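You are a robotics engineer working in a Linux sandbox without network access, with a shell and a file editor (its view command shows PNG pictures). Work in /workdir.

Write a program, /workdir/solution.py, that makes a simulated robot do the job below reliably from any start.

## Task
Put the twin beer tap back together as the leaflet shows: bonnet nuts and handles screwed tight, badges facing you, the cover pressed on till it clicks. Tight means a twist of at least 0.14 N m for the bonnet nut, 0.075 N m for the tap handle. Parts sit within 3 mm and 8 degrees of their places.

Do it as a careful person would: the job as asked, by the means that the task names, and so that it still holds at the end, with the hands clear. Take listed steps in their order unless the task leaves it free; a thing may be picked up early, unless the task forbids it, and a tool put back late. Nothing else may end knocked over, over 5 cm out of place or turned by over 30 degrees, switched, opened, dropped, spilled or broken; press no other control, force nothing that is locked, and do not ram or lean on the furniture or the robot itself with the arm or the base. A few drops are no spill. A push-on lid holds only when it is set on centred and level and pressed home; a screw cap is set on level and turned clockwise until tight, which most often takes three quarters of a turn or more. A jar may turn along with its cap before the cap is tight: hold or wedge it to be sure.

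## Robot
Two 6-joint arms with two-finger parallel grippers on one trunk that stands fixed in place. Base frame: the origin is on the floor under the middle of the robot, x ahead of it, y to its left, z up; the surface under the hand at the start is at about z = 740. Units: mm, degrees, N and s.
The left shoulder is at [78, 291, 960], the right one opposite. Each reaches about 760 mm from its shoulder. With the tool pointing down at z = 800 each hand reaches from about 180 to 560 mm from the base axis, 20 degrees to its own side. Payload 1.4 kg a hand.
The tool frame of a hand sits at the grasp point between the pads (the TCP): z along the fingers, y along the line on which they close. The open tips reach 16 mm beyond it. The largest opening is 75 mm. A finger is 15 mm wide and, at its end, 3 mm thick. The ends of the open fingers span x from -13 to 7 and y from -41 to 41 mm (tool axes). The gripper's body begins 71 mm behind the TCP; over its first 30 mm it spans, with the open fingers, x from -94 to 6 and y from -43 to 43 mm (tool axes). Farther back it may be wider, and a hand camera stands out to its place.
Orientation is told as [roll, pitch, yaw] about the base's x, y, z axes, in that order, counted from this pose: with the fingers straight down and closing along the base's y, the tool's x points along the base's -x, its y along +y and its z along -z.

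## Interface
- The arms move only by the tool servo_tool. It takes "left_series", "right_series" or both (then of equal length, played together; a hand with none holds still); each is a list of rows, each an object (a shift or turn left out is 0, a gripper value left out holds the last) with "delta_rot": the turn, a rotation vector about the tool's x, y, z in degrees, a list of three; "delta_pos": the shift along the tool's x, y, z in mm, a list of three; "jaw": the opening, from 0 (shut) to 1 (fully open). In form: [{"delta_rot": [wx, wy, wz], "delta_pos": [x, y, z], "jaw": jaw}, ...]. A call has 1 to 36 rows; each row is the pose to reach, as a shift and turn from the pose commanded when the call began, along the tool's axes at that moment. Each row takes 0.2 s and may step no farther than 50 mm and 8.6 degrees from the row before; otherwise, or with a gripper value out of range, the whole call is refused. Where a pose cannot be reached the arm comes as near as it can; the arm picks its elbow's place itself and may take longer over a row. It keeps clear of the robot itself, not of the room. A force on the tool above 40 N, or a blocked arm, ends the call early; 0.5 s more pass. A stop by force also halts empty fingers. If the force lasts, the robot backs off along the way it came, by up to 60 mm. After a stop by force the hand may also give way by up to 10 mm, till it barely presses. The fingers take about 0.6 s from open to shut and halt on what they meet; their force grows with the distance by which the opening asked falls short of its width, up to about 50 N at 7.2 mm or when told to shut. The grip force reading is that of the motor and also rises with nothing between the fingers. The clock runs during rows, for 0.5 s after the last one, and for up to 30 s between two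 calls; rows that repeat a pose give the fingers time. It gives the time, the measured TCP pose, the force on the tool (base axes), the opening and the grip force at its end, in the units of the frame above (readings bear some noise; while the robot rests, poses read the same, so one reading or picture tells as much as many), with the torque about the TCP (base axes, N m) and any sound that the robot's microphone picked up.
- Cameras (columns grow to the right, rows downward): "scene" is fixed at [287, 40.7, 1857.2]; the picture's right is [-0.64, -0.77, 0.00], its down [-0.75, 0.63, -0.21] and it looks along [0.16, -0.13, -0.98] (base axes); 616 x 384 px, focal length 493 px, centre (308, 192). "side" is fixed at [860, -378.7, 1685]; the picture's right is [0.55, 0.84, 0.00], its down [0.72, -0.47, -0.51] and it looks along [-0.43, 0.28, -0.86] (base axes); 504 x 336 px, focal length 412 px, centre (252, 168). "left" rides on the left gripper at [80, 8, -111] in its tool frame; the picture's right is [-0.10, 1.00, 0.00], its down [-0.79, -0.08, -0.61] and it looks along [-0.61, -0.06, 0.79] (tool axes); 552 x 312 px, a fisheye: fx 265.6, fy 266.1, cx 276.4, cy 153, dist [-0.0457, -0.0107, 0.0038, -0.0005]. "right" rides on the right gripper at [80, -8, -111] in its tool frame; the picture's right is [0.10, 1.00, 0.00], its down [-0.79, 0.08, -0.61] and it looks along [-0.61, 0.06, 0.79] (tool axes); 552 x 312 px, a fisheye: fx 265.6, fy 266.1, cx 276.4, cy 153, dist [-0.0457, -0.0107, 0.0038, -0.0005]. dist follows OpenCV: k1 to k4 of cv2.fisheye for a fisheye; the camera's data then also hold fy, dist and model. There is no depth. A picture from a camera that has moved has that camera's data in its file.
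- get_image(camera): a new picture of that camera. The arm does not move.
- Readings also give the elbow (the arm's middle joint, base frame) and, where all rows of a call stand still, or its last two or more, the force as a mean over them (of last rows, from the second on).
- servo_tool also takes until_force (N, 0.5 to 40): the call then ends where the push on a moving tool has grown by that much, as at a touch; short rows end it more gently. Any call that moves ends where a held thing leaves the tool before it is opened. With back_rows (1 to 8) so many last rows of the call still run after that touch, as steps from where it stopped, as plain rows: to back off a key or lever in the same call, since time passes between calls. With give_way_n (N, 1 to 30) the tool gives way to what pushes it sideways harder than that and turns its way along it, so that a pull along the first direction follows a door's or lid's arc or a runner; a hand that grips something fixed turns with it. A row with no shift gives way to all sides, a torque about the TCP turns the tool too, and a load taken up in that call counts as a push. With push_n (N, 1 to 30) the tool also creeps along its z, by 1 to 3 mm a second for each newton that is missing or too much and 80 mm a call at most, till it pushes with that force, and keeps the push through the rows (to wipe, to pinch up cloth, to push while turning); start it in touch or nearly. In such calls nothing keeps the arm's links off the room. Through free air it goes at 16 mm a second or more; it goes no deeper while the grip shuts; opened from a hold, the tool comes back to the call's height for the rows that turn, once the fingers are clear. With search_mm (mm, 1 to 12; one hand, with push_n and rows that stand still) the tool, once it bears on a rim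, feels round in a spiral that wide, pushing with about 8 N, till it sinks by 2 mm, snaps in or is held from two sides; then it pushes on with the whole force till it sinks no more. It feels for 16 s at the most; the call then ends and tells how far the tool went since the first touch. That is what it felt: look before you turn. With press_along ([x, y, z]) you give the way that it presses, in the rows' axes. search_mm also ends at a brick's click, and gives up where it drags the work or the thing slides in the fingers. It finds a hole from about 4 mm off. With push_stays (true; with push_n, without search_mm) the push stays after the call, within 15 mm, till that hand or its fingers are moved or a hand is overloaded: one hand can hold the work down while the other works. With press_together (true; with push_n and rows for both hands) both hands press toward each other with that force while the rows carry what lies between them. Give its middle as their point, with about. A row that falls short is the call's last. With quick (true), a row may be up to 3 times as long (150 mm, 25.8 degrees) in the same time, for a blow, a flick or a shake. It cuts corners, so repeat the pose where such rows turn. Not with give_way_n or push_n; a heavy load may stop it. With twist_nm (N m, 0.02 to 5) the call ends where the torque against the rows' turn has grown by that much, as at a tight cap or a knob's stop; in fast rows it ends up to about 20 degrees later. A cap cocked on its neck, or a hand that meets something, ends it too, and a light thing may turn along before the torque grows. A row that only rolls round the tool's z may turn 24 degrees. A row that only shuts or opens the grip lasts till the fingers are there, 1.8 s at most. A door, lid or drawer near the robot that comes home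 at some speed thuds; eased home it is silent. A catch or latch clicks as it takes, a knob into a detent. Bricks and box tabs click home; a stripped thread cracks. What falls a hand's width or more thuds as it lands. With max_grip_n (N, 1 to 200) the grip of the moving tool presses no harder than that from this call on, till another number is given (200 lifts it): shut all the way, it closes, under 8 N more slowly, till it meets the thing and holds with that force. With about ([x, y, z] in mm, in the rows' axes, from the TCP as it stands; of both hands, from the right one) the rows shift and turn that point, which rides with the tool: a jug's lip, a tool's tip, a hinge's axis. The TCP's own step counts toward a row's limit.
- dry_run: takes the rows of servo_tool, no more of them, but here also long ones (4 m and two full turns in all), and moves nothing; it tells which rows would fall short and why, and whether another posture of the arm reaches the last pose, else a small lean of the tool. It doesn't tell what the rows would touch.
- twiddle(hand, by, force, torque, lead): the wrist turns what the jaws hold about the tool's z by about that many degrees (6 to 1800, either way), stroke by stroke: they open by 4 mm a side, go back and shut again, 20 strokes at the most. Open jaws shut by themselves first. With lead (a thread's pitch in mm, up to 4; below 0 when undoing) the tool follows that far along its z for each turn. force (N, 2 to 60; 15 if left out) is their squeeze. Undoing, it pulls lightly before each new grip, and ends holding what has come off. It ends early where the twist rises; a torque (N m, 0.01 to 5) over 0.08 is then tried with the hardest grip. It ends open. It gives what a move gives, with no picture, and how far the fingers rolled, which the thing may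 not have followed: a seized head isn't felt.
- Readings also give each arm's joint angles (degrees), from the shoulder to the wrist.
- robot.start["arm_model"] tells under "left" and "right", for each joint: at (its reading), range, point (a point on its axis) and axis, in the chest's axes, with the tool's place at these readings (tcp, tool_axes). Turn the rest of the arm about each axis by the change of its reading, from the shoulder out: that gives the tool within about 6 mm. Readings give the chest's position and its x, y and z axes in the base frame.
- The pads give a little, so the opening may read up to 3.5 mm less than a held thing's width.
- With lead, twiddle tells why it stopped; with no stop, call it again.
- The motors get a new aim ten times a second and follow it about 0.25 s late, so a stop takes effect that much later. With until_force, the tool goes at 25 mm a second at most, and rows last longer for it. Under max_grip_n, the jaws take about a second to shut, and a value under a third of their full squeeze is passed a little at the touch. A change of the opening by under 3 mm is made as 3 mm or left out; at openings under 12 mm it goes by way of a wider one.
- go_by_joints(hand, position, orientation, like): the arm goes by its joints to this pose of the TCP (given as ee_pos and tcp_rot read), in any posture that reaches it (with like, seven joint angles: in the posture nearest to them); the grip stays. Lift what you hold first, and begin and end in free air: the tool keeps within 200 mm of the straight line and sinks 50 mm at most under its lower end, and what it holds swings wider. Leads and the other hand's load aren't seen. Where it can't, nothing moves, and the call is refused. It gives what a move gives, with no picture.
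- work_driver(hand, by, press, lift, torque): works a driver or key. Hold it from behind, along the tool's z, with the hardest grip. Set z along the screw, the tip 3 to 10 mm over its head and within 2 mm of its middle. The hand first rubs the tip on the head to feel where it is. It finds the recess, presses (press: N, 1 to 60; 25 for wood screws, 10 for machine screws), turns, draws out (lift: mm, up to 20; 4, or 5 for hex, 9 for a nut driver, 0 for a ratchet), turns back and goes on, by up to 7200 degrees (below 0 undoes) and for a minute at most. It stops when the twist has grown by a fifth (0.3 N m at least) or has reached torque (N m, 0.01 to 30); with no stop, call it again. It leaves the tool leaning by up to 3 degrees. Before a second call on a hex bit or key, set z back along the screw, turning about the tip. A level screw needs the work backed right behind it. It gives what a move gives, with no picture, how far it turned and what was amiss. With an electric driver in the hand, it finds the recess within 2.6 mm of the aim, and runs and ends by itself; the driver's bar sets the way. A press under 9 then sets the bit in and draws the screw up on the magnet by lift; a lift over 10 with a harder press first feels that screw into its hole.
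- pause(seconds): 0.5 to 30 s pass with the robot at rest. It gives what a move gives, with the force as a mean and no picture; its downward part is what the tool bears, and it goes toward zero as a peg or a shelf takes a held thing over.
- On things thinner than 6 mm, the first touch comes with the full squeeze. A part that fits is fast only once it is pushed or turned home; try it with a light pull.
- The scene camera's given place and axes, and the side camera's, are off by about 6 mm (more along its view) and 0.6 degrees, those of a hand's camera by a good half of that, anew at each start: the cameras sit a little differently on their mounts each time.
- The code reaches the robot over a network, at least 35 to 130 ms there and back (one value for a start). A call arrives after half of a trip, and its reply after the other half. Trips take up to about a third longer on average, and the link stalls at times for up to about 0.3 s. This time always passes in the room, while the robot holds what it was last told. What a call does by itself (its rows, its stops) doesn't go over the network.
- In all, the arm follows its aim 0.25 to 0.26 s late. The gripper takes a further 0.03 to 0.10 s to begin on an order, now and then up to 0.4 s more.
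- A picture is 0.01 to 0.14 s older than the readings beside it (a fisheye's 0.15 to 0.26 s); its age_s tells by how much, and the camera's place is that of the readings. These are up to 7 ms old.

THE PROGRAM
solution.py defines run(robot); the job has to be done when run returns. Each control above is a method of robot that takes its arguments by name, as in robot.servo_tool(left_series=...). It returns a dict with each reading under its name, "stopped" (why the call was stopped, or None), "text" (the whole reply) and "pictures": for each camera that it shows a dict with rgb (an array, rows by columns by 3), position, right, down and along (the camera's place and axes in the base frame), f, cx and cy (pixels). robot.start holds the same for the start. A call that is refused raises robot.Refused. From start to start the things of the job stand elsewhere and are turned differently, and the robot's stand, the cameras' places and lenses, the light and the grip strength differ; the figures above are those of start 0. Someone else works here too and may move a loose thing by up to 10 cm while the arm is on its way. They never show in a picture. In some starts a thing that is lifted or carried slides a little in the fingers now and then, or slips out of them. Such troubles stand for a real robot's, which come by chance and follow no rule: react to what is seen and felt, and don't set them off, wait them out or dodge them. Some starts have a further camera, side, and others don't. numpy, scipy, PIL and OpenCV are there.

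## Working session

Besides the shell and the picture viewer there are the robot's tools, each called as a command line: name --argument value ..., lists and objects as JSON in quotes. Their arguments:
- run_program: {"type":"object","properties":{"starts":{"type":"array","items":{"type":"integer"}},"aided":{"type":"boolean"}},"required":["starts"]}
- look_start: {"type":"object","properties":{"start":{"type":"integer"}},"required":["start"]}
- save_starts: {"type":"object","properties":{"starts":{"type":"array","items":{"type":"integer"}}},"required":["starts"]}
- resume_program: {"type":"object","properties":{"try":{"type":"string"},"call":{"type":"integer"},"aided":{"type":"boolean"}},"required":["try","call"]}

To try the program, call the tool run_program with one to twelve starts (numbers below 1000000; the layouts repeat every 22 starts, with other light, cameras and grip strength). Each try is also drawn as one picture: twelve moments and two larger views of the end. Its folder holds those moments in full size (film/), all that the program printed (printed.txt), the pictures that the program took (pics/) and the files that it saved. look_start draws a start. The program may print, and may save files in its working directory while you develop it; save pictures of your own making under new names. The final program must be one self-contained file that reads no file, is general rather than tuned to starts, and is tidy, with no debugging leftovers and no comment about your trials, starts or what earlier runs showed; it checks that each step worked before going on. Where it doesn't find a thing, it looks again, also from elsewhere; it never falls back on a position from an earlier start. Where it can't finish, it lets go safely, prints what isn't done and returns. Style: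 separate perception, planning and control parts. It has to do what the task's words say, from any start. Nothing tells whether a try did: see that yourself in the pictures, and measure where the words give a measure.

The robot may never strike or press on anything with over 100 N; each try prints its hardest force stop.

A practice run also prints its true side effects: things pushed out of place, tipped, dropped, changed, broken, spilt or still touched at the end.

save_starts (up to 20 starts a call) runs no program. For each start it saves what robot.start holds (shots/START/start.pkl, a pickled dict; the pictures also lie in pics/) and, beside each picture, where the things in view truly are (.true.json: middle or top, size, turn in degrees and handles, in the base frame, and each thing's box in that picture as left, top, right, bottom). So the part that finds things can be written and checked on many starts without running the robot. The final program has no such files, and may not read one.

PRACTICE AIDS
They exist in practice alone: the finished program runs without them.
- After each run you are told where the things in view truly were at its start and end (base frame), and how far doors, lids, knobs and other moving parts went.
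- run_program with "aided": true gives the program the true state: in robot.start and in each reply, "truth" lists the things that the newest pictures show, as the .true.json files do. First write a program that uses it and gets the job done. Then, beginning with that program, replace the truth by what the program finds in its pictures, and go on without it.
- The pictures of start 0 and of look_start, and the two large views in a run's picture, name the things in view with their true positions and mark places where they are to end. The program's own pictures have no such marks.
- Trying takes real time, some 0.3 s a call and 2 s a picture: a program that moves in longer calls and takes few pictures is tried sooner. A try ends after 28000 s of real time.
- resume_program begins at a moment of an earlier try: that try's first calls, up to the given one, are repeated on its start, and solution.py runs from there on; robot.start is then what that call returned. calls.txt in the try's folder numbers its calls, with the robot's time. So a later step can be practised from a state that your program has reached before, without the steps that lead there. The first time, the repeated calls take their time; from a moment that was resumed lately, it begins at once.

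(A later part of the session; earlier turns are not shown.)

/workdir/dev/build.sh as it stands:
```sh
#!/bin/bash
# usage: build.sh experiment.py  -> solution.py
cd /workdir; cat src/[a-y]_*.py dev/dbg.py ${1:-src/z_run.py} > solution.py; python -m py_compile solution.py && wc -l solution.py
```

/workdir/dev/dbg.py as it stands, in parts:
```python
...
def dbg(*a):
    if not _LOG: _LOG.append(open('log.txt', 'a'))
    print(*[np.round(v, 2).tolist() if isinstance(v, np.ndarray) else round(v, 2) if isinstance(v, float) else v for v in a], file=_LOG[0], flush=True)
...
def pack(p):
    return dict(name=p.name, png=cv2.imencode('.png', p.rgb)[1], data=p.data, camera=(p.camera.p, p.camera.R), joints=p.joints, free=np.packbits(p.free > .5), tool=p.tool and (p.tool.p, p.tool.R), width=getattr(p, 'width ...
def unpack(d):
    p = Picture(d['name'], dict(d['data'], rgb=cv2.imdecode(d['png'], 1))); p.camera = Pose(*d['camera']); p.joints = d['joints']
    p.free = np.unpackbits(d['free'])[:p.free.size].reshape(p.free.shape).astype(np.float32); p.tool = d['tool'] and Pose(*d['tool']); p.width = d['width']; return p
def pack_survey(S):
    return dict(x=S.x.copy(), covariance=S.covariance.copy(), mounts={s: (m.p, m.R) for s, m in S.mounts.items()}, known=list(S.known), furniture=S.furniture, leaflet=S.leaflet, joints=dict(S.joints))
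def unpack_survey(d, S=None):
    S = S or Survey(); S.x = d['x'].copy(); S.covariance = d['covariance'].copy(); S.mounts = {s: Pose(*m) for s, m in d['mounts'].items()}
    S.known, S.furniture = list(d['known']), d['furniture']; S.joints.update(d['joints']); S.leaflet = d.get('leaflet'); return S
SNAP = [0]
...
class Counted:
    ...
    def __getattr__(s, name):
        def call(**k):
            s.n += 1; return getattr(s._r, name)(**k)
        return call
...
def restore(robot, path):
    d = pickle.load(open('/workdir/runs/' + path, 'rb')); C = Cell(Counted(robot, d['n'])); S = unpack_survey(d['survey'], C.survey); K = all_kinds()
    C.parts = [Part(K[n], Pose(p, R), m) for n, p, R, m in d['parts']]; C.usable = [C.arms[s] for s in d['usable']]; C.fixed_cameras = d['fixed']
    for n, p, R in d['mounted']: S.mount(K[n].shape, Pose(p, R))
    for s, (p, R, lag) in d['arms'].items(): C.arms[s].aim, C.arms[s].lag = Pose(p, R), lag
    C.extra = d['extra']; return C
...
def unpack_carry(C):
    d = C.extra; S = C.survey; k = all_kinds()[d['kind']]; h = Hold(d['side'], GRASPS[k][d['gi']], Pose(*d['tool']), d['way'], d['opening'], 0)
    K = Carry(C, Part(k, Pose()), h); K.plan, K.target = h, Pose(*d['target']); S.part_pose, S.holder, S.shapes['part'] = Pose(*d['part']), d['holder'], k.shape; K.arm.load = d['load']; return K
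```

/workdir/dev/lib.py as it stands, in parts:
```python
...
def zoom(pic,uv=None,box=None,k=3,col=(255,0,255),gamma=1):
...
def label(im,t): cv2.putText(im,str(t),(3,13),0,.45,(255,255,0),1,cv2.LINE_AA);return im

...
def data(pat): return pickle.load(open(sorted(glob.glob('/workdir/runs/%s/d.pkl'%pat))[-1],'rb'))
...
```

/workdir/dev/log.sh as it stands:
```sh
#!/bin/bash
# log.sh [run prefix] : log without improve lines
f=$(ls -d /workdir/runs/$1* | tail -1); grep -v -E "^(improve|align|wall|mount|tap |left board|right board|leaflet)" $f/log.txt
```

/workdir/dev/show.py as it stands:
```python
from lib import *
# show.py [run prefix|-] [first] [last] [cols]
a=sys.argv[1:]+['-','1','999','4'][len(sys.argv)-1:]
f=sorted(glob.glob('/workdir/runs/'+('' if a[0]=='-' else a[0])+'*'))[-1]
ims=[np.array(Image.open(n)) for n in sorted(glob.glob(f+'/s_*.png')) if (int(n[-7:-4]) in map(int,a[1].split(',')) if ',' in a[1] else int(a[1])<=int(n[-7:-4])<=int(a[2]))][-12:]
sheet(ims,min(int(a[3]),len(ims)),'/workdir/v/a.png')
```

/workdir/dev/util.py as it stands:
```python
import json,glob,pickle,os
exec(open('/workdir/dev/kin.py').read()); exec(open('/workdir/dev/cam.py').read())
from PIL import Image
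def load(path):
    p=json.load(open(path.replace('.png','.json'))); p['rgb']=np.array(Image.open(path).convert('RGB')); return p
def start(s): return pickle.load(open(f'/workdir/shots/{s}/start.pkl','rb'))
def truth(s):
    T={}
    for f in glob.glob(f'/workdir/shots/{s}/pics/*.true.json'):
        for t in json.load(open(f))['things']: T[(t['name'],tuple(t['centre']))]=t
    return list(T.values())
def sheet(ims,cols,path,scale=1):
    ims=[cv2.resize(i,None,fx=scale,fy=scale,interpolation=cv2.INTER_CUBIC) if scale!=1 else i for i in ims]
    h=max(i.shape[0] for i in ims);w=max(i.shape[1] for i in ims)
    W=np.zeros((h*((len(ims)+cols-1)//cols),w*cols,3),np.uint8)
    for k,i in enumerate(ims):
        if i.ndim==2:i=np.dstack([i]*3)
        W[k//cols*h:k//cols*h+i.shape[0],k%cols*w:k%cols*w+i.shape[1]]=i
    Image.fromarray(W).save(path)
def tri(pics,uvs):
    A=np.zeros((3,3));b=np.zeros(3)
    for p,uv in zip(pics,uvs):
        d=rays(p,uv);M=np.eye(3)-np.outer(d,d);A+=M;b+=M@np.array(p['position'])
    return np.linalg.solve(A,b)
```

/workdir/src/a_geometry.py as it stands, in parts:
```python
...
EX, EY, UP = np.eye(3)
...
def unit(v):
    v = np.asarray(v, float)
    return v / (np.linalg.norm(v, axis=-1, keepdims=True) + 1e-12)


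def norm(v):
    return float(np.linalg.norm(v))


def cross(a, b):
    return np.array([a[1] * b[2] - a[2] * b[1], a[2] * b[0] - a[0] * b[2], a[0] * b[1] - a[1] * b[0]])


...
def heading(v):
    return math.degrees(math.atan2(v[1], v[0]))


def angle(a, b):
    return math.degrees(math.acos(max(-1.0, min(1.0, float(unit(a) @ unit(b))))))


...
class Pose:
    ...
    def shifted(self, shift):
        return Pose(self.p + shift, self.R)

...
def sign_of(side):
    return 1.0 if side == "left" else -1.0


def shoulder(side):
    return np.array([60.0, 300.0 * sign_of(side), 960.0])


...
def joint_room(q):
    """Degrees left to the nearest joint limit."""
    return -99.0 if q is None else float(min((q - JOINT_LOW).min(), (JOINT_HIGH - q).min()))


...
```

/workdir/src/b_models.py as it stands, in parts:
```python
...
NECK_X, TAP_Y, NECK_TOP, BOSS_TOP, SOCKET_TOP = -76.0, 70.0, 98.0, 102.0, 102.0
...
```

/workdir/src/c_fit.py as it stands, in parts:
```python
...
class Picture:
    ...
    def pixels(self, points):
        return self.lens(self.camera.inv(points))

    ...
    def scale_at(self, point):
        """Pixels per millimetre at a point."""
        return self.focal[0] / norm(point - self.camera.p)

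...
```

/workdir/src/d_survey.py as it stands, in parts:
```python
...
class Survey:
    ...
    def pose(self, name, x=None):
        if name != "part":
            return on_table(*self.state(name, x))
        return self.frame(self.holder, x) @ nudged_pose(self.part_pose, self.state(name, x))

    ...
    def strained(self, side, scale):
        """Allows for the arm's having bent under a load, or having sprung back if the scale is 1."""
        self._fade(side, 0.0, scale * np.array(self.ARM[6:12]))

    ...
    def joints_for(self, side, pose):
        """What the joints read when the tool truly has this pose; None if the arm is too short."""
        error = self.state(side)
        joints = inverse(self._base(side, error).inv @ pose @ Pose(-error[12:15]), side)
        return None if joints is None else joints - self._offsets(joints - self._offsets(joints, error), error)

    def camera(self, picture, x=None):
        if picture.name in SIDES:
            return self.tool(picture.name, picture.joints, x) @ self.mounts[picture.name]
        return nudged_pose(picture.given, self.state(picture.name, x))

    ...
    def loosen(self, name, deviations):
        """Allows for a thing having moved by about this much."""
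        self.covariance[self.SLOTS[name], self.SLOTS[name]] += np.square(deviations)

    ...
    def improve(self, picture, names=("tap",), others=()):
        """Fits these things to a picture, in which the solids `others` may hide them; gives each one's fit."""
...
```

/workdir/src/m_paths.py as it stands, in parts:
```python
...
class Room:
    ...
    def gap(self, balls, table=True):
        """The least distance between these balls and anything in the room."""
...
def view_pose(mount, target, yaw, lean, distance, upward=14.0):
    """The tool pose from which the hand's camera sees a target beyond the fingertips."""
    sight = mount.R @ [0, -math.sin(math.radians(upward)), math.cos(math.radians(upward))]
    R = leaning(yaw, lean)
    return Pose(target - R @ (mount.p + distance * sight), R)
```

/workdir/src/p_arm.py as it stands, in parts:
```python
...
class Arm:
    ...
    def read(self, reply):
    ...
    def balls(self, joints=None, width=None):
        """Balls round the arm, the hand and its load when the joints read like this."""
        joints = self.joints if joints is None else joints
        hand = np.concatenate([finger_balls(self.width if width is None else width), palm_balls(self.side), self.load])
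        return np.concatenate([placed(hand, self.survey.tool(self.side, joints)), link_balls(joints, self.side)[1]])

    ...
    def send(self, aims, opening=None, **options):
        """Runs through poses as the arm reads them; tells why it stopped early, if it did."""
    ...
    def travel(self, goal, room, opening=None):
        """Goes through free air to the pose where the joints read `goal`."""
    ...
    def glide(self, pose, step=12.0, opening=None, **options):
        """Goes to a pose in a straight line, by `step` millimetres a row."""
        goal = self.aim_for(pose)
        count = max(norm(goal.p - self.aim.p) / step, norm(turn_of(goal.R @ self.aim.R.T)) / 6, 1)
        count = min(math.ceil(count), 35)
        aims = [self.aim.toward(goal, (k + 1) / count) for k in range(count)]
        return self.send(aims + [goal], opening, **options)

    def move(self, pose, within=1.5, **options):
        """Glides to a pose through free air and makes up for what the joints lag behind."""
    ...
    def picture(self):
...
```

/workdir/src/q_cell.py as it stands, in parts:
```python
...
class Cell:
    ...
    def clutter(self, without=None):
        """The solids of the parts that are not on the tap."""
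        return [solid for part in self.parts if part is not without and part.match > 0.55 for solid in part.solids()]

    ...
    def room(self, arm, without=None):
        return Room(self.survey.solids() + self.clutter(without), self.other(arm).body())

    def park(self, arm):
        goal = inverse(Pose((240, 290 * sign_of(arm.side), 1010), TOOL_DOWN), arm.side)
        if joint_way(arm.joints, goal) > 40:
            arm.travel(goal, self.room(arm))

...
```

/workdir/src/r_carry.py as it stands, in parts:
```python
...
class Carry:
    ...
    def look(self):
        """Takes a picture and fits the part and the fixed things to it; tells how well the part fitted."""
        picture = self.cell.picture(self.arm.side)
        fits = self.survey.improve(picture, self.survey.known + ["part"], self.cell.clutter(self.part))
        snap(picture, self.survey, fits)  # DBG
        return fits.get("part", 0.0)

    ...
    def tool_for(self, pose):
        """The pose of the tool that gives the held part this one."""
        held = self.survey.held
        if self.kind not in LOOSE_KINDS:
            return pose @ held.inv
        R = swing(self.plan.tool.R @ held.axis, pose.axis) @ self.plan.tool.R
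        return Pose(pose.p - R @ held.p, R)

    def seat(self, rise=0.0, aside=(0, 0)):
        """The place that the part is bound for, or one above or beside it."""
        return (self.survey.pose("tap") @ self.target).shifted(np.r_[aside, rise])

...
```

View /workdir/v/a.png

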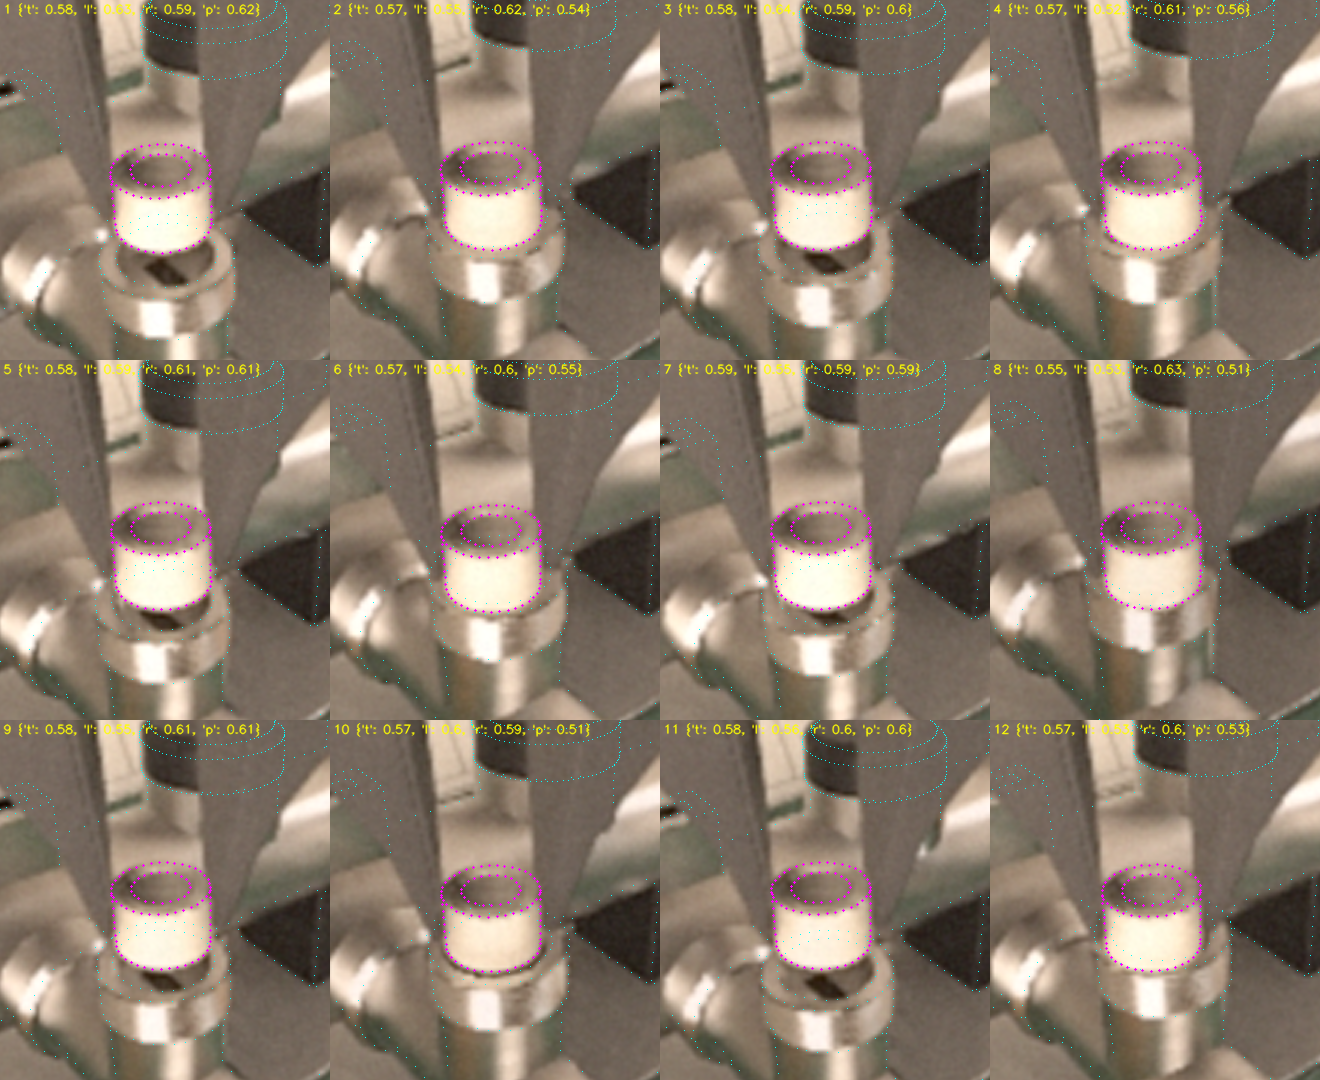

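```bash
cd /workdir; cat > dev/x3.py <<'E'
def run(robot):
    C=restore(robot,'023_start3/cp_b.pkl');S=C.survey;a=C.arms['left'];tap=S.pose('tap');D=[]
    n=tap((NECK_X,70,98));m=S.mounts['left']
    for tgt,y,lean,up in((n,0,-20,-20),(n,0,-30,-25),(n,0,0,-15),(n,0,25,-10),(tap((0,70,102)),0,0,-15)):
      for dist in (100,115,130,145,160,180):
        v=view_pose(m,tgt,heading(tgt-shoulder('left'))+y,lean,dist,up);q=S.joints_for('left',v)
        if joint_room(q)<3:dbg('T reach',lean,dist);continue
        g=C.room(a).gap(a.balls(q,75));dbg('T',lean,dist,g)
        if g<5:continue
        try:a.travel(q,C.room(a),75)
        except NoWay:continue
        p=C.picture('left');S.improve(p,S.known);D.append((tgt,pack(p)));break
    pickle.dump((D,pack_survey(S)),open('d.pkl','wb'))
E
dev/build.sh dev/x3.py
```

```text
1960 solution.py
```

resume_program --try "023_start3" --call 95

```text
start 3: the program ran to its end; ended at 135 s after 4 calls; force stops 0; side effects: none; picture: runs/028_start3/film.png
truly, at the start (base frame, mm): seat ring middle [608.0, 162.0, 746.0], turned 105.0 degrees; ball lever middle [498.0, 267.0, 788.0], turned -91.0 degrees; friction ring middle [347.0, 169.0, 744.0], turned 82.0 degrees; beer badge middle [496.0, 192.0, 783.0], turned -91.0 degrees; seat ring middle [327.0, 22.0, 746.0], turned 138.0 degrees; ball lever middle [417.0, -335.0, 788.0], turned -115.0 degrees; friction ring middle [586.0, -77.0, 744.0], turned 100.0 degrees; water badge middle [450.0, -267.0, 783.0], turned -115.0 degrees; bonnet nut middle [365.0, 105.0, 757.0], turned 31.0 degrees; tap handle middle [303.0, 207.0, 751.0], turned -25.0 degrees; bonnet nut middle [407.0, -107.0, 757.0], turned -2.0 degrees; tap handle middle [301.0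, -265.0, 756.0], turned -140.0 degrees; manifold cover middle [262.0, -84.0, 747.0], turned -165.0 degrees; parts board middle [458.0, 267.0, 759.0], turned -91.0 degrees; parts board middle [381.0, -317.0, 759.0], turned -115.0 degrees
truly, at the end (base frame, mm): seat ring middle [608.0, 162.0, 746.0], turned 105.0 degrees; ball lever middle [498.0, 267.0, 788.0], turned -91.0 degrees; friction ring middle [347.0, 169.0, 744.0], turned 82.0 degrees; beer badge middle [496.0, 192.0, 783.0], turned -91.0 degrees; seat ring middle [327.0, 22.0, 746.0], turned 138.0 degrees; ball lever middle [417.0, -335.0, 788.0], turned -115.0 degrees; friction ring middle [586.0, -77.0, 744.0], turned 100.0 degrees; water badge middle [450.0, -267.0, 783.0], turned -115.0 degrees; bonnet nut middle [365.0, 105.0, 757.0], turned 31.0 degrees; tap handle middle [303.0, 207.0, 751.0], turned -25.0 degrees; bonnet nut middle [407.0, -107.0, 757.0], turned -2.0 degrees; tap handle middle [301.0, -265.0, 756.0], turned -140.0 degrees; manifold cover middle [532.0, -10.0, 844.0], turned -117.0 degrees; parts board middle [458.0, 267.0, 759.0], turned -91.0 degrees; parts board middle [381.0, -317.0, 759.0], turned -115.0 degrees; leaflet middle [797.0, -82.0, 873.0], turned -88.0 degrees
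```

```bash
cd /workdir; grep '^T' runs/028_start3/log.txt | tr '\n' ';'; cat > dev/t17.py <<'E'
from lib import *
D,sv=data(sys.argv[1]);S=unpack_survey(sv);ims=[]
for tgt,d in D:
    p=unpack(d);uv=p.pixels(tgt);sc=p.scale_at(tgt);r=22*sc
    ims.append(label(zoom(p,None,(uv[0]-r,uv[1]-r,uv[0]+r,uv[1]+r),k=500/(2*r),gamma=.75)[::-1,::-1].copy(),'%.1f px/mm el %.0f'%(sc,90-angle(p.camera.p-tgt,UP))))
sheet(ims,3,'/workdir/v/a.png')
E
cd dev; python t17.py 028*
```

```text
T reach -20 100;T reach -20 115;T reach -20 130;T reach -20 145;T reach -20 160;T reach -20 180;T reach -30 100;T reach -30 115;T reach -30 130;T reach -30 145;T reach -30 160;T reach -30 180;T 0 100 -4.44;T 0 115 2.67;T 0 130 6.52;T 25 100 -0.15;T 25 115 8.99;T reach 0 100;T reach 0 115;T reach 0 130;T reach 0 145;T reach 0 160;T 0 180 -6.84;
```

View /workdir/v/a.png

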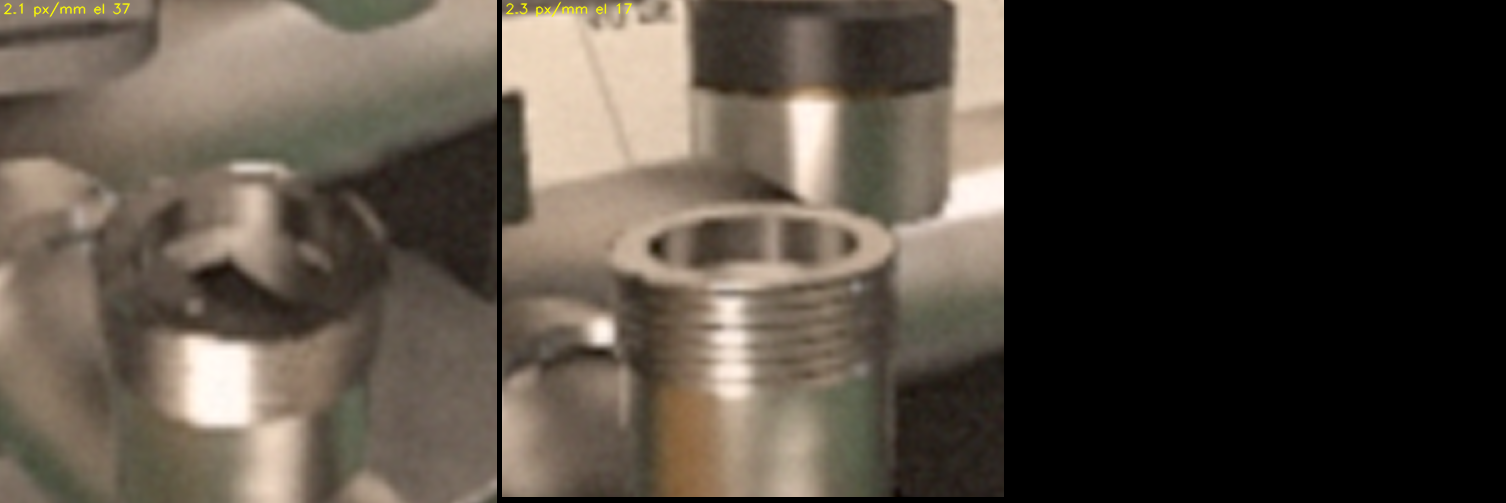

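```bash
cd /workdir; cat > dev/x3.py <<'E'
def run(robot):
    C=restore(robot,'025_start3/cp_c.pkl');S=C.survey;K=unpack_carry(C);a=K.arm
    f=unit(a.pose.axis*[1,1,0]);l=cross(UP,f);B=np.array([f,l,UP])
    for u,v in((0,0),(2,0),(4,0),(2,2),(2,-2),(0,0)):
        aside=(u*f+v*l)[:2]
        a.move(K.tool_for(K.seat(12,aside)),1.0);S.strained(a.side,1);K.look();a.move(K.tool_for(K.seat(6,aside)),1);o0=B@K.offset
        t0=a.reply['time']
        a.send([a.aim]*3,push_n=8,search_mm=5,press_along=(a.aim.R.T@-UP).tolist());o1=B@K.offset;F=B@a.force
        S.strained(a.side,3);S.loosen('part',[.5,.1,.5,.3,2,.3]);K.look();dbg('T',(u,v),o0.round(1),o1.round(1),(B@K.offset).round(1),F.round(0),round(angle(K.pose.axis,UP)),SNAP[0],a.reply['time']-t0)
        a.aim=a.reading
        a.glide(a.pose.shifted(12*UP),step=4)
E
dev/build.sh dev/x3.py
```

```text
1958 solution.py
```

resume_program --try "025_start3" --call 113

```text
start 3: the program ran to its end; ended at 310 s after 57 calls; force stops 0; side effects: tap seat0 is still touched; picture: runs/029_start3/film.png
truly, at the start (base frame, mm): seat ring middle [608.0, 162.0, 746.0], turned 105.0 degrees; ball lever middle [498.0, 267.0, 788.0], turned -91.0 degrees; friction ring middle [347.0, 169.0, 744.0], turned 82.0 degrees; beer badge middle [496.0, 192.0, 783.0], turned -91.0 degrees; seat ring middle [327.0, 22.0, 746.0], turned 138.0 degrees; ball lever middle [417.0, -335.0, 788.0], turned -115.0 degrees; friction ring middle [586.0, -77.0, 744.0], turned 100.0 degrees; water badge middle [450.0, -267.0, 783.0], turned -115.0 degrees; bonnet nut middle [365.0, 105.0, 757.0], turned 31.0 degrees; tap handle middle [303.0, 207.0, 751.0], turned -25.0 degrees; bonnet nut middle [407.0,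 -107.0, 757.0], turned -2.0 degrees; tap handle middle [301.0, -265.0, 756.0], turned -140.0 degrees; manifold cover middle [262.0, -84.0, 747.0], turned -165.0 degrees; parts board middle [458.0, 267.0, 759.0], turned -91.0 degrees; parts board middle [381.0, -317.0, 759.0], turned -115.0 degrees
truly, at the end (base frame, mm): seat ring middle [472.0, 62.0, 862.0], turned 67.0 degrees; ball lever middle [498.0, 267.0, 788.0], turned -91.0 degrees; friction ring middle [347.0, 169.0, 744.0], turned 82.0 degrees; beer badge middle [496.0, 192.0, 783.0], turned -91.0 degrees; seat ring middle [327.0, 22.0, 746.0], turned 138.0 degrees; ball lever middle [417.0, -335.0, 788.0], turned -115.0 degrees; friction ring middle [586.0, -77.0, 744.0], turned 100.0 degrees; water badge middle [450.0, -267.0, 783.0], turned -115.0 degrees; bonnet nut middle [365.0, 105.0, 757.0], turned 31.0 degrees; tap handle middle [303.0, 207.0, 751.0], turned -25.0 degrees; bonnet nut middle [407.0, -107.0, 757.0], turned -2.0 degrees; tap handle middle [301.0, -265.0, 756.0], turned -140.0 degrees; manifold cover middle [532.0, -10.0, 844.0], turned -117.0 degrees; parts board middle [458.0, 267.0, 759.0], turned -91.0 degrees; parts board middle [381.0, -317.0, 759.0], turned -115.0 degrees; leaflet middle [797.0, -82.0, 873.0], turned -88.0 degrees
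```

```bash
cd /workdir; dev/log.sh | grep -E "^T|search" | cut -c1-520; cd dev; python show.py - 1 12 4
```

```text
  send l 3 to [453.0, 68.1, 852.1] err [2.7, 3.2, -10.0] [-1.9, 0.5, -0.4] F [-7.4, 1.4, 13.7] T [0.17, -0.06, 0.07] w 16.7 50.7 {'push_n': 8, 'search_mm': 5, 'press_along': [0.4124555897681484, 0.04278367006321812, 0.9099724963123504]} the left tool went since the first touch: [0.5, 0.6, 0.4]
T (0, 0) [-0.5, -0.1, 5.7] [0.5, 2.6, -2.0] [1.8, 0.0, -0.6] [-7.0, -2.0, 14.0] 2 2 17.7
  send l 3 to [453.0, 67.7, 853.6] err [3.5, 10.0, -16.2] [0.2, -3.1, 0.3] F [-5.6, 2.0, 11.0] T [0.09, -0.11, 0.1] w 16.7 51.4 {'push_n': 8, 'search_mm': 5, 'press_along': [0.43470438463087846, 0.08867231955969263, 0.89619714222184]} the left tool went since the first touch: [-0.5, 0.8, -0.6]
T (2, 0) [1.9, 0.0, 6.1] [2.4, 2.7, -0.6] [4.3, 0.5, 1.2] [-6.0, -1.0, 11.0] 4 4 17.7
  send l 3 to [456.2, 67.2, 855.2] err [-5.2, 10.3, -16.4] [-0.8, 3.0, -0.6] F [-6.9, 2.1, 11.6] T [0.03, 0.01, 0.01] w 16.7 51.8 {'push_n': 8, 'search_mm': 5, 'press_along': [0.4687825937725007, 0.05069772988528758, 0.88185748279436]} the left tool went since the first touch: [1.3, -0.1, 0.3]
T (4, 0) [3.3, -0.1, 5.3] [5.0, 3.1, 0.4] [6.2, 0.7, 2.4] [-7.0, -2.0, 12.0] 2 6 17.5
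  send l 3 to [453.1, 70.9, 852.2] err [1.2, 10.6, -17.8] [-0.8, -0.9, 0.1] F [-7.2, -1.1, 10.4] T [0.1, -0.06, 0.07] w 16.7 50.8 {'push_n': 8, 'search_mm': 5, 'press_along': [0.44110325025758557, 0.10284184228273933, 0.8915444341635956]} the left tool went since the first touch: [-0.4, 1.5, -2.2]
T (2, 2) [1.7, 2.0, 5.1] [1.5, 4.4, -2.6] [3.5, 0.4, -0.7] [-6.0, -5.0, 10.0] 4 8 17.7
  send l 3 to [445.9, 62.8, 851.7] err [-5.6, 9.4, -20.8] [3.4, -5.6, 1.3] F [2.9, 0.6, 10.4] T [0.03, -0.04, 0.03] w 16.7 51.2 {'push_n': 8, 'search_mm': 5, 'press_along': [0.45564695303168223, 0.1103426861210411, 0.8832951634717228]} the left tool went since the first touch: [-1.3, 0.6, -3.5]
T (2, -2) [1.3, -2.3, 5.9] [0.8, -4.1, -2.8] [3.4, 0.5, -1.1] [2.0, 2.0, 10.0] 6 10 17.7
  send l 3 to [448.6, 65.7, 855.4] err [-21.0, -2.3, -19.4] [-0.6, 5.3, -1.1] F [-2.6, 2.2, 9.7] T [0.09, 0.09, -0.03] w 16.7 51.3 {'push_n': 8, 'search_mm': 5, 'press_along': [0.5213407671096634, 0.0008723326052944144, 0.8533481373890339]} the left tool went since the first touch: [1.5, -0.9, -0.1]
T (0, 0) [-1.2, 0.2, 5.1] [0.3, -1.3, 0.2] [1.3, 2.0, 1.7] [-3.0, 1.0, 10.0] 1 12 17.4
```

View /workdir/v/a.png

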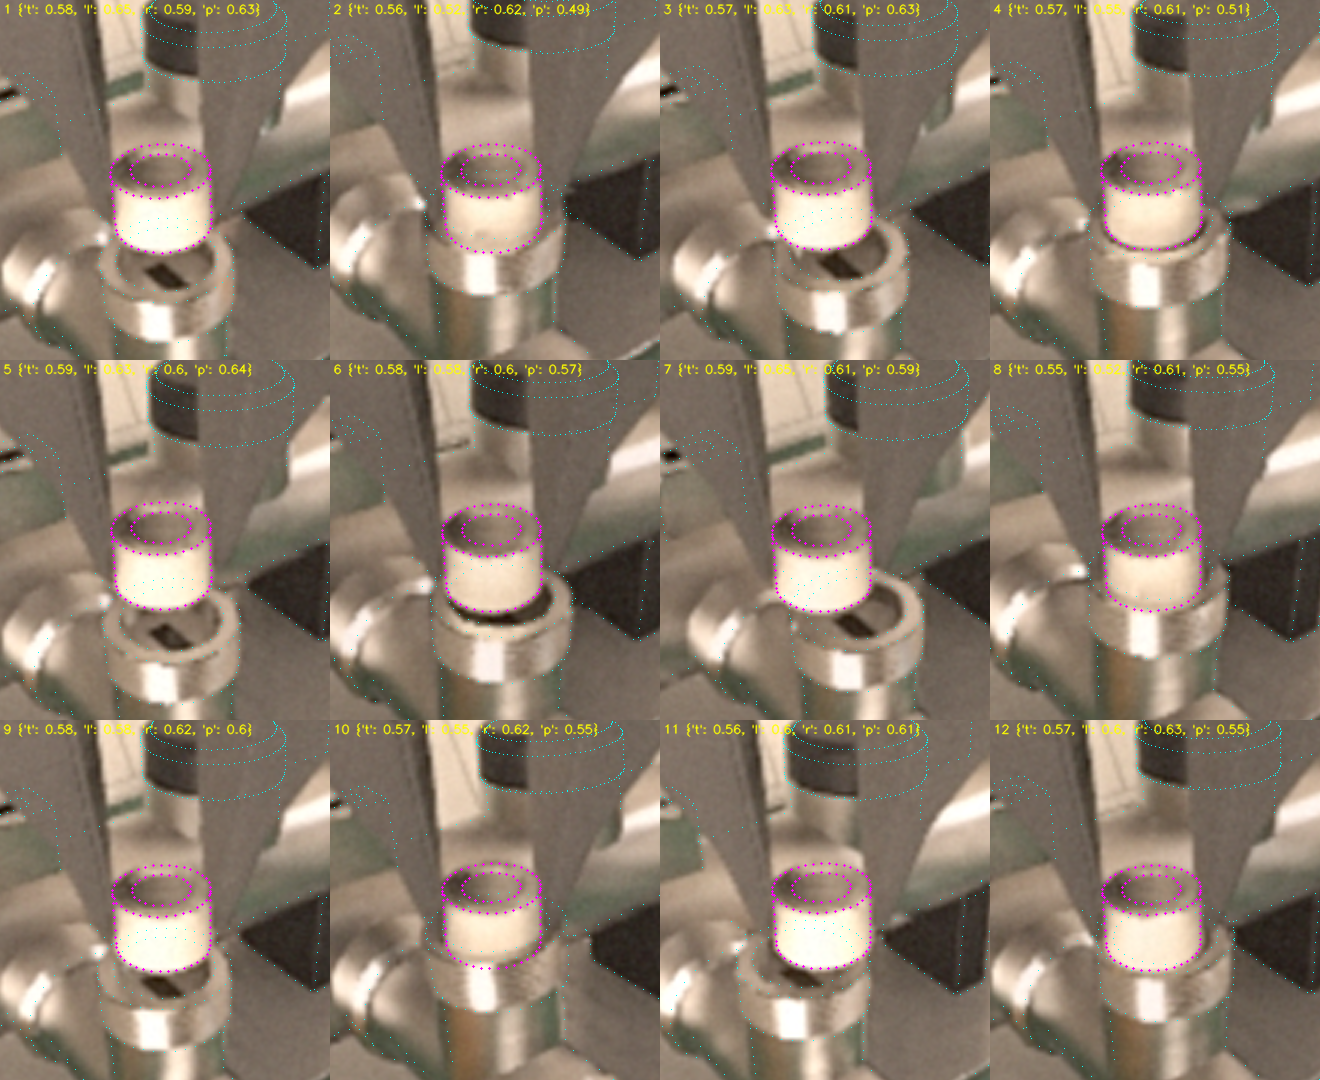

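```bash
cd /workdir; python - <<'E'
s=open('dev/dbg.py').read()
s=s.replace("""            s.n += 1; return getattr(s._r, name)(**k)""","""            s.n += 1; r = getattr(s._r, name)(**k)
            if r.get('truth'): s.truth = r['truth']
            return r""")
s+='''
TRUE_NAMES = {'cover': 'manifold cover', 'handle': 'tap handle'}
def true_of(C, kind, near):
    T = [t for t in getattr(C.robot, 'truth', []) if TRUE_NAMES.get(kind.name, kind.name) in t['name']]
    return min(T, key=lambda t: norm(np.array(t['centre']) - near), default={'centre': None})
'''
open('dev/dbg.py','w').write(s)
E
cat > dev/x3.py <<'E'
def run(robot):
    C=restore(robot,'025_start3/cp_c.pkl');S=C.survey;K=unpack_carry(C);a=K.arm
    f=unit(a.pose.axis*[1,1,0]);l=cross(UP,f);B=np.array([f,l,UP])
    def rep(tag):
        t=true_of(C,K.kind,K.pose.p);dbg('T',tag,(B@K.offset).round(1),'F',(B@a.force).round(0),'tilt',round(angle(K.pose.axis,UP)),'snap',SNAP[0],'est',K.pose((0,0,5.9)).round(1),'true',t['centre'],t.get('size'))
    for u,v in((2.5,0),(2.5,0),(2.5,0),(4,0),(1,0),(2.5,1.5),(2.5,-1.5),(0,0)):
        aside=(u*f+v*l)[:2]
        a.move(K.tool_for(K.seat(10,aside)),1.0);S.strained(a.side,1);K.look();a.move(K.tool_for(K.seat(7,aside)),1);rep((u,v))
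        a.glide(K.tool_for(K.seat(-1.5,aside)),step=2);S.strained(a.side,2);K.look();rep('down')
        t=np.arange(1,33);r=np.r_[np.linspace(.5,3.5,26),np.linspace(3.5,0,6)]
        a.send([a.aim.shifted(r_*(f*math.cos(k*.9)+l*math.sin(k*.9))) for k,r_ in zip(t,r)]+[a.aim]);S.strained(a.side,2);K.look();rep('spiral')
    a.move(K.tool_for(K.seat(10,aside)),1.0)
E
dev/build.sh dev/x3.py
```

```text
1966 solution.py
```

resume_program --try "025_start3" --call 113 --aided true

```text
start 3: the program ran to its end; ended at 282 s after 81 calls; force stops 0; side effects: tap seat0 is still touched; picture: runs/030_start3/film.png
truly, at the start (base frame, mm): seat ring middle [608.0, 162.0, 746.0], turned 105.0 degrees; ball lever middle [498.0, 267.0, 788.0], turned -91.0 degrees; friction ring middle [347.0, 169.0, 744.0], turned 82.0 degrees; beer badge middle [496.0, 192.0, 783.0], turned -91.0 degrees; seat ring middle [327.0, 22.0, 746.0], turned 138.0 degrees; ball lever middle [417.0, -335.0, 788.0], turned -115.0 degrees; friction ring middle [586.0, -77.0, 744.0], turned 100.0 degrees; water badge middle [450.0, -267.0, 783.0], turned -115.0 degrees; bonnet nut middle [365.0, 105.0, 757.0], turned 31.0 degrees; tap handle middle [303.0, 207.0, 751.0], turned -25.0 degrees; bonnet nut middle [407.0, -107.0, 757.0], turned -2.0 degrees; tap handle middle [301.0, -265.0, 756.0], turned -140.0 degrees; manifold cover middle [262.0, -84.0, 747.0], turned -165.0 degrees; parts board middle [458.0, 267.0, 759.0], turned -91.0 degrees; parts board middle [381.0, -317.0, 759.0], turned -115.0 degrees
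truly, at the end (base frame, mm): seat ring middle [454.0, 62.0, 851.0], turned 66.0 degrees; ball lever middle [498.0, 267.0, 788.0], turned -91.0 degrees; friction ring middle [347.0, 169.0, 744.0], turned 82.0 degrees; beer badge middle [496.0, 192.0, 783.0], turned -91.0 degrees; seat ring middle [327.0, 22.0, 746.0], turned 138.0 degrees; ball lever middle [417.0, -335.0, 788.0], turned -115.0 degrees; friction ring middle [586.0, -77.0, 744.0], turned 100.0 degrees; water badge middle [450.0, -267.0, 783.0], turned -115.0 degrees; bonnet nut middle [365.0, 105.0, 757.0], turned 31.0 degrees; tap handle middle [303.0, 207.0, 751.0], turned -25.0 degrees; bonnet nut middle [407.0, -107.0, 757.0], turned -2.0 degrees; tap handle middle [301.0, -265.0, 756.0], turned -140.0 degrees; manifold cover middle [532.0, -10.0, 844.0], turned -117.0 degrees; parts board middle [458.0, 267.0, 759.0], turned -91.0 degrees; parts board middle [381.0, -317.0, 759.0], turned -115.0 degrees; leaflet middle [797.0, -82.0, 873.0], turned -88.0 degrees
```

```bash
cd /workdir; dev/log.sh | grep -E "^T|search" | cut -c1-520; cd dev; python show.py - 2,3,5,6,8,9,11,12,14,15,17,18 0 4
```

```text
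T (2.5, 0) [3.8, -0.4, 9.2] F [-5.0, 1.0, -1.0] tilt 0 snap 1 est [458.2, 60.7, 848.6] true [459.0, 57.0, 850.0] [18.0, 18.0, 12.0]
T down [2.8, -1.0, 2.9] F [-5.0, 1.0, 7.0] tilt 0 snap 2 est [457.0, 60.7, 842.3] true [458.0, 58.0, 844.0] [18.0, 18.0, 12.0]
T spiral [4.4, -1.2, 2.5] F [-3.0, 0.0, 5.0] tilt 0 snap 3 est [458.2, 59.7, 841.9] true [459.0, 57.0, 844.0] [18.0, 18.0, 12.0]
T (2.5, 0) [2.7, 0.1, 5.8] F [-4.0, 0.0, -3.0] tilt 0 snap 4 est [457.4, 61.7, 845.2] true [459.0, 60.0, 847.0] [18.0, 18.0, 12.0]
T down [3.3, 0.9, 2.5] F [2.0, -0.0, 5.0] tilt 0 snap 5 est [458.3, 62.0, 841.9] true [459.0, 60.0, 844.0] [18.0, 18.0, 12.0]
T spiral [4.9, 0.3, 2.3] F [4.0, 0.0, 4.0] tilt 1 snap 6 est [459.4, 60.8, 841.7] true [460.0, 58.0, 844.0] [18.0, 18.0, 12.0]
T (2.5, 0) [2.0, 0.5, 7.5] F [4.0, -1.0, -0.0] tilt 0 snap 7 est [457.0, 62.4, 846.9] true [457.0, 60.0, 849.0] [18.0, 18.0, 12.0]
T down [3.6, -1.1, 2.1] F [-1.0, -1.0, 2.0] tilt 0 snap 8 est [457.6, 60.1, 841.5] true [458.0, 58.0, 844.0] [18.0, 18.0, 12.0]
T spiral [7.7, -2.2, 2.4] F [5.0, -0.0, 4.0] tilt 1 snap 9 est [460.5, 57.2, 841.8] true [461.0, 55.0, 844.0] [18.0, 18.0, 12.0]
T (4, 0) [4.3, 0.7, 7.9] F [-5.0, -1.0, -0.0] tilt 0 snap 10 est [459.1, 61.4, 847.3] true [459.0, 59.0, 849.0] [18.0, 18.0, 12.0]
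T down [4.1, 0.5, 1.9] F [0.0, -0.0, 12.0] tilt 0 snap 11 est [458.8, 61.3, 841.3] true [459.0, 59.0, 844.0] [18.0, 18.0, 12.0]
T spiral [5.3, 0.3, 1.8] F [-6.0, 1.0, 7.0] tilt 0 snap 12 est [459.8, 60.5, 841.2] true [460.0, 59.0, 844.0] [18.0, 18.0, 12.0]
T (1, 0) [1.0, 0.4, 7.4] F [3.0, -1.0, -2.0] tilt 0 snap 13 est [456.1, 62.8, 846.8] true [456.0, 61.0, 850.0] [18.0, 18.0, 12.0]
T down [1.9, 1.1, 1.9] F [-1.0, -0.0, 1.0] tilt 1 snap 14 est [457.2, 63.0, 841.3] true [457.0, 61.0, 844.0] [18.0, 18.0, 12.0]
T spiral [1.8, 1.0, -1.2] F [5.0, -0.0, -0.0] tilt 0 snap 15 est [457.1, 63.0, 838.2] true [457.0, 61.0, 841.0] [18.0, 18.0, 12.0]
T (2.5, 1.5) [2.0, 1.2, 7.6] F [-4.0, -1.0, 0.0] tilt 0 snap 16 est [457.4, 63.0, 847.0] true [457.0, 60.0, 850.0] [18.0, 18.0, 12.0]
T down [5.2, 0.8, 1.8] F [-3.0, -1.0, 7.0] tilt 0 snap 17 est [459.9, 61.1, 841.2] true [460.0, 59.0, 844.0] [18.0, 18.0, 12.0]
T spiral [6.4, 1.2, 1.9] F [-1.0, -1.0, 7.0] tilt 1 snap 18 est [461.1, 60.9, 841.3] true [461.0, 59.0, 844.0] [18.0, 18.0, 12.0]
T (2.5, -1.5) [2.3, -0.7, 6.9] F [1.0, -0.0, 1.0] tilt 0 snap 19 est [456.7, 61.2, 846.3] true [456.0, 59.0, 849.0] [18.0, 18.0, 12.0]
T down [3.8, -1.4, 1.5] F [3.0, 1.0, 6.0] tilt 1 snap 20 est [457.5, 59.9, 840.9] true [457.0, 58.0, 844.0] [18.0, 18.0, 12.0]
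T spiral [6.2, -2.3, 1.7] F [4.0, 0.0, 5.0] tilt 1 snap 21 est [459.2, 57.9, 841.1] true [459.0, 56.0, 844.0] [18.0, 18.0, 12.0]
T (0, 0) [-0.5, 0.5, 7.1] F [-2.0, -0.0, 0.0] tilt 0 snap 22 est [454.9, 63.6, 846.5] true [455.0, 62.0, 850.0] [18.0, 18.0, 12.0]
T down [0.3, 0.9, 1.7] F [-1.0, -0.0, 6.0] tilt 0 snap 23 est [455.7, 63.6, 841.1] true [455.0, 62.0, 844.0] [18.0, 18.0, 12.0]
T spiral [1.7, 0.7, 2.0] F [-4.0, 1.0, 5.0] tilt 1 snap 24 est [456.8, 62.8, 841.4] true [456.0, 61.0, 844.0] [18.0, 18.0, 12.0]
```

View /workdir/v/a.png

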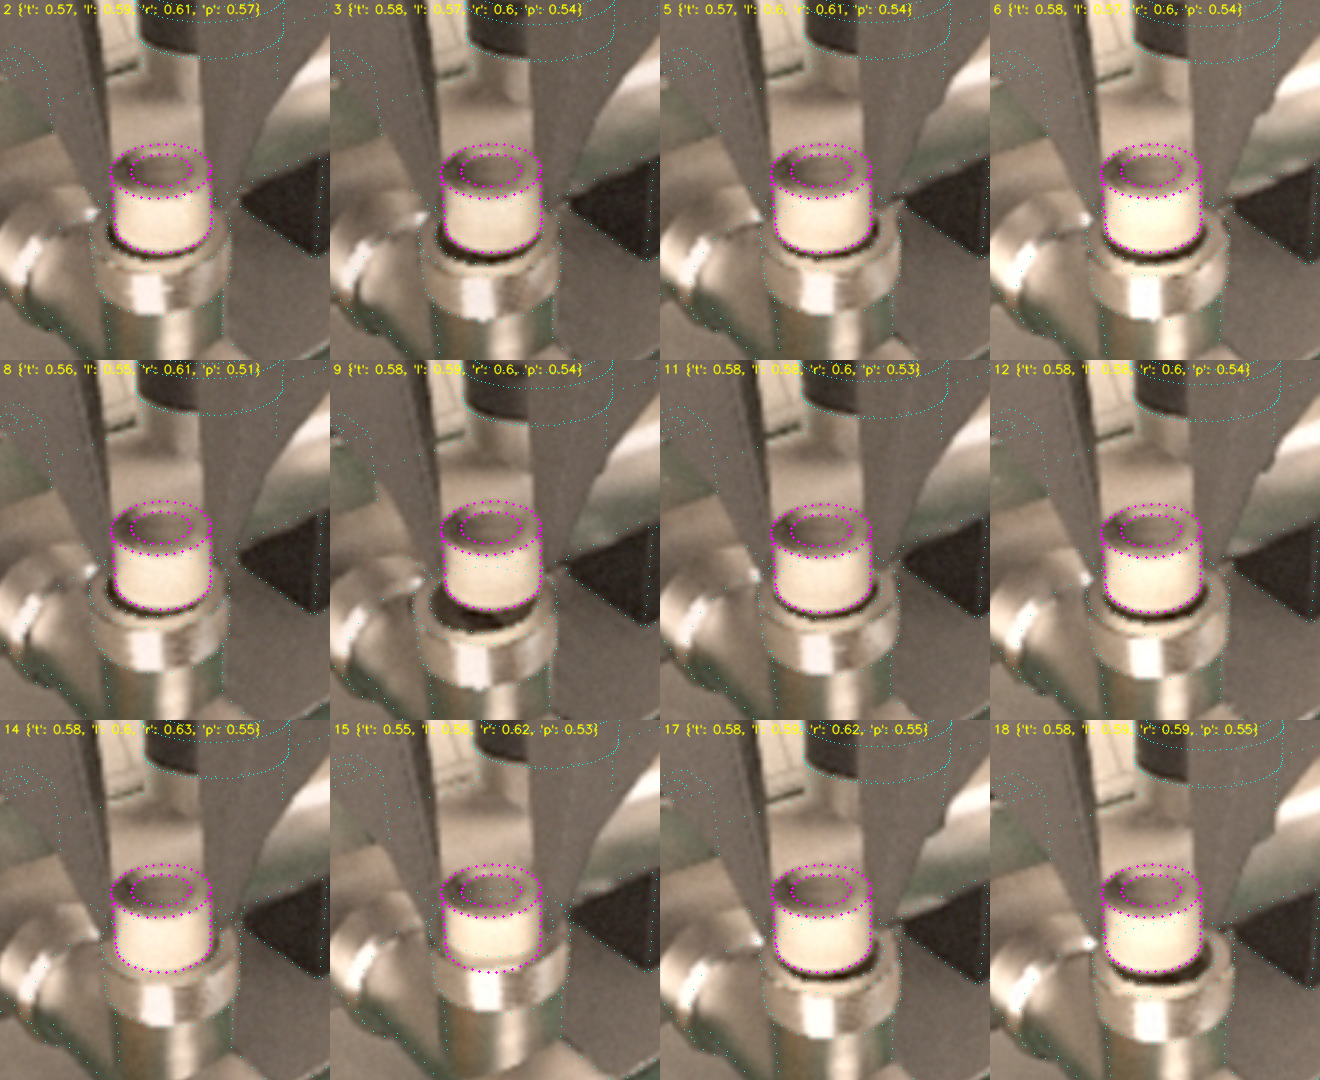

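```bash
cd /workdir
cat > dev/x3.py <<'E'
def run(robot):
    C=restore(robot,'022_start%d/cp_a.pkl'%START);S=C.survey;tap=S.pose('tap');D=[];rnd=np.random.default_rng(START)
    for a in C.usable:
        s=sign_of(a.side);n=0
        for k in range(400):
            tgt=tap([(NECK_X,70*s,90),(0,70*s,95),(0,0,95),(-40,0,60),(-60,70*s,50),(NECK_X,-70*s,90)][k%6])
            yaw=heading(tgt-shoulder(a.side))+rnd.uniform(-60,60);lean=rnd.uniform(-15,60);dist=rnd.uniform(115,240)
            v=view_pose(S.mounts[a.side],tgt,yaw,lean,dist,rnd.uniform(0,15));q=S.joints_for(a.side,v)
            if joint_room(q)<5 or C.room(a).gap(a.balls(q,75))<14:continue
            try:a.travel(q,C.room(a),75)
            except NoWay:continue
            p=C.picture(a.side);S.improve(p,S.known,C.clutter());D.append((tgt,pack(p)));n+=1
            if n>=24:break
        C.park(a)
    pickle.dump((D,pack_survey(S),[(p.kind.name,p.pose.p,p.pose.R,p.match) for p in C.parts]),open('d.pkl','wb'))
E
(echo START=3; cat dev/x3.py) > dev/x4.py; dev/build.sh dev/x4.py
```

```text
1970 solution.py
```

resume_program --try "022_start3" --call 44

```text
start 3: the program ran to its end; ended at 203 s after 98 calls; force stops 0; side effects: none; picture: runs/031_start3/film.png
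truly, at the start (base frame, mm): seat ring middle [608.0, 162.0, 746.0], turned 105.0 degrees; ball lever middle [498.0, 267.0, 788.0], turned -91.0 degrees; friction ring middle [347.0, 169.0, 744.0], turned 82.0 degrees; beer badge middle [496.0, 192.0, 783.0], turned -91.0 degrees; seat ring middle [327.0, 22.0, 746.0], turned 138.0 degrees; ball lever middle [417.0, -335.0, 788.0], turned -115.0 degrees; friction ring middle [586.0, -77.0, 744.0], turned 100.0 degrees; water badge middle [450.0, -267.0, 783.0], turned -115.0 degrees; bonnet nut middle [365.0, 105.0, 757.0], turned 31.0 degrees; tap handle middle [303.0, 207.0, 751.0], turned -25.0 degrees; bonnet nut middle [407.0, -107.0, 757.0], turned -2.0 degrees; tap handle middle [301.0, -265.0, 756.0], turned -140.0 degrees; manifold cover middle [262.0, -84.0, 747.0], turned -165.0 degrees; parts board middle [458.0, 267.0, 759.0], turned -91.0 degrees; parts board middle [381.0, -317.0, 759.0], turned -115.0 degrees
truly, at the end (base frame, mm): seat ring middle [608.0, 162.0, 746.0], turned 105.0 degrees; ball lever middle [498.0, 267.0, 788.0], turned -91.0 degrees; friction ring middle [347.0, 169.0, 744.0], turned 82.0 degrees; beer badge middle [496.0, 192.0, 783.0], turned -91.0 degrees; seat ring middle [327.0, 22.0, 746.0], turned 138.0 degrees; ball lever middle [417.0, -335.0, 788.0], turned -115.0 degrees; friction ring middle [586.0, -77.0, 744.0], turned 100.0 degrees; water badge middle [450.0, -267.0, 783.0], turned -115.0 degrees; bonnet nut middle [365.0, 105.0, 757.0], turned 31.0 degrees; tap handle middle [303.0, 207.0, 751.0], turned -25.0 degrees; bonnet nut middle [407.0, -107.0, 757.0], turned -2.0 degrees; tap handle middle [301.0, -265.0, 756.0], turned -140.0 degrees; manifold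 cover middle [262.0, -84.0, 747.0], turned -165.0 degrees; parts board middle [381.0, -317.0, 759.0], turned -115.0 degrees; parts board middle [458.0, 267.0, 759.0], turned -91.0 degrees
```

```bash
cd /workdir; (echo START=9; cat dev/x3.py) > dev/x4.py; dev/build.sh dev/x4.py
```

```text
1970 solution.py
```

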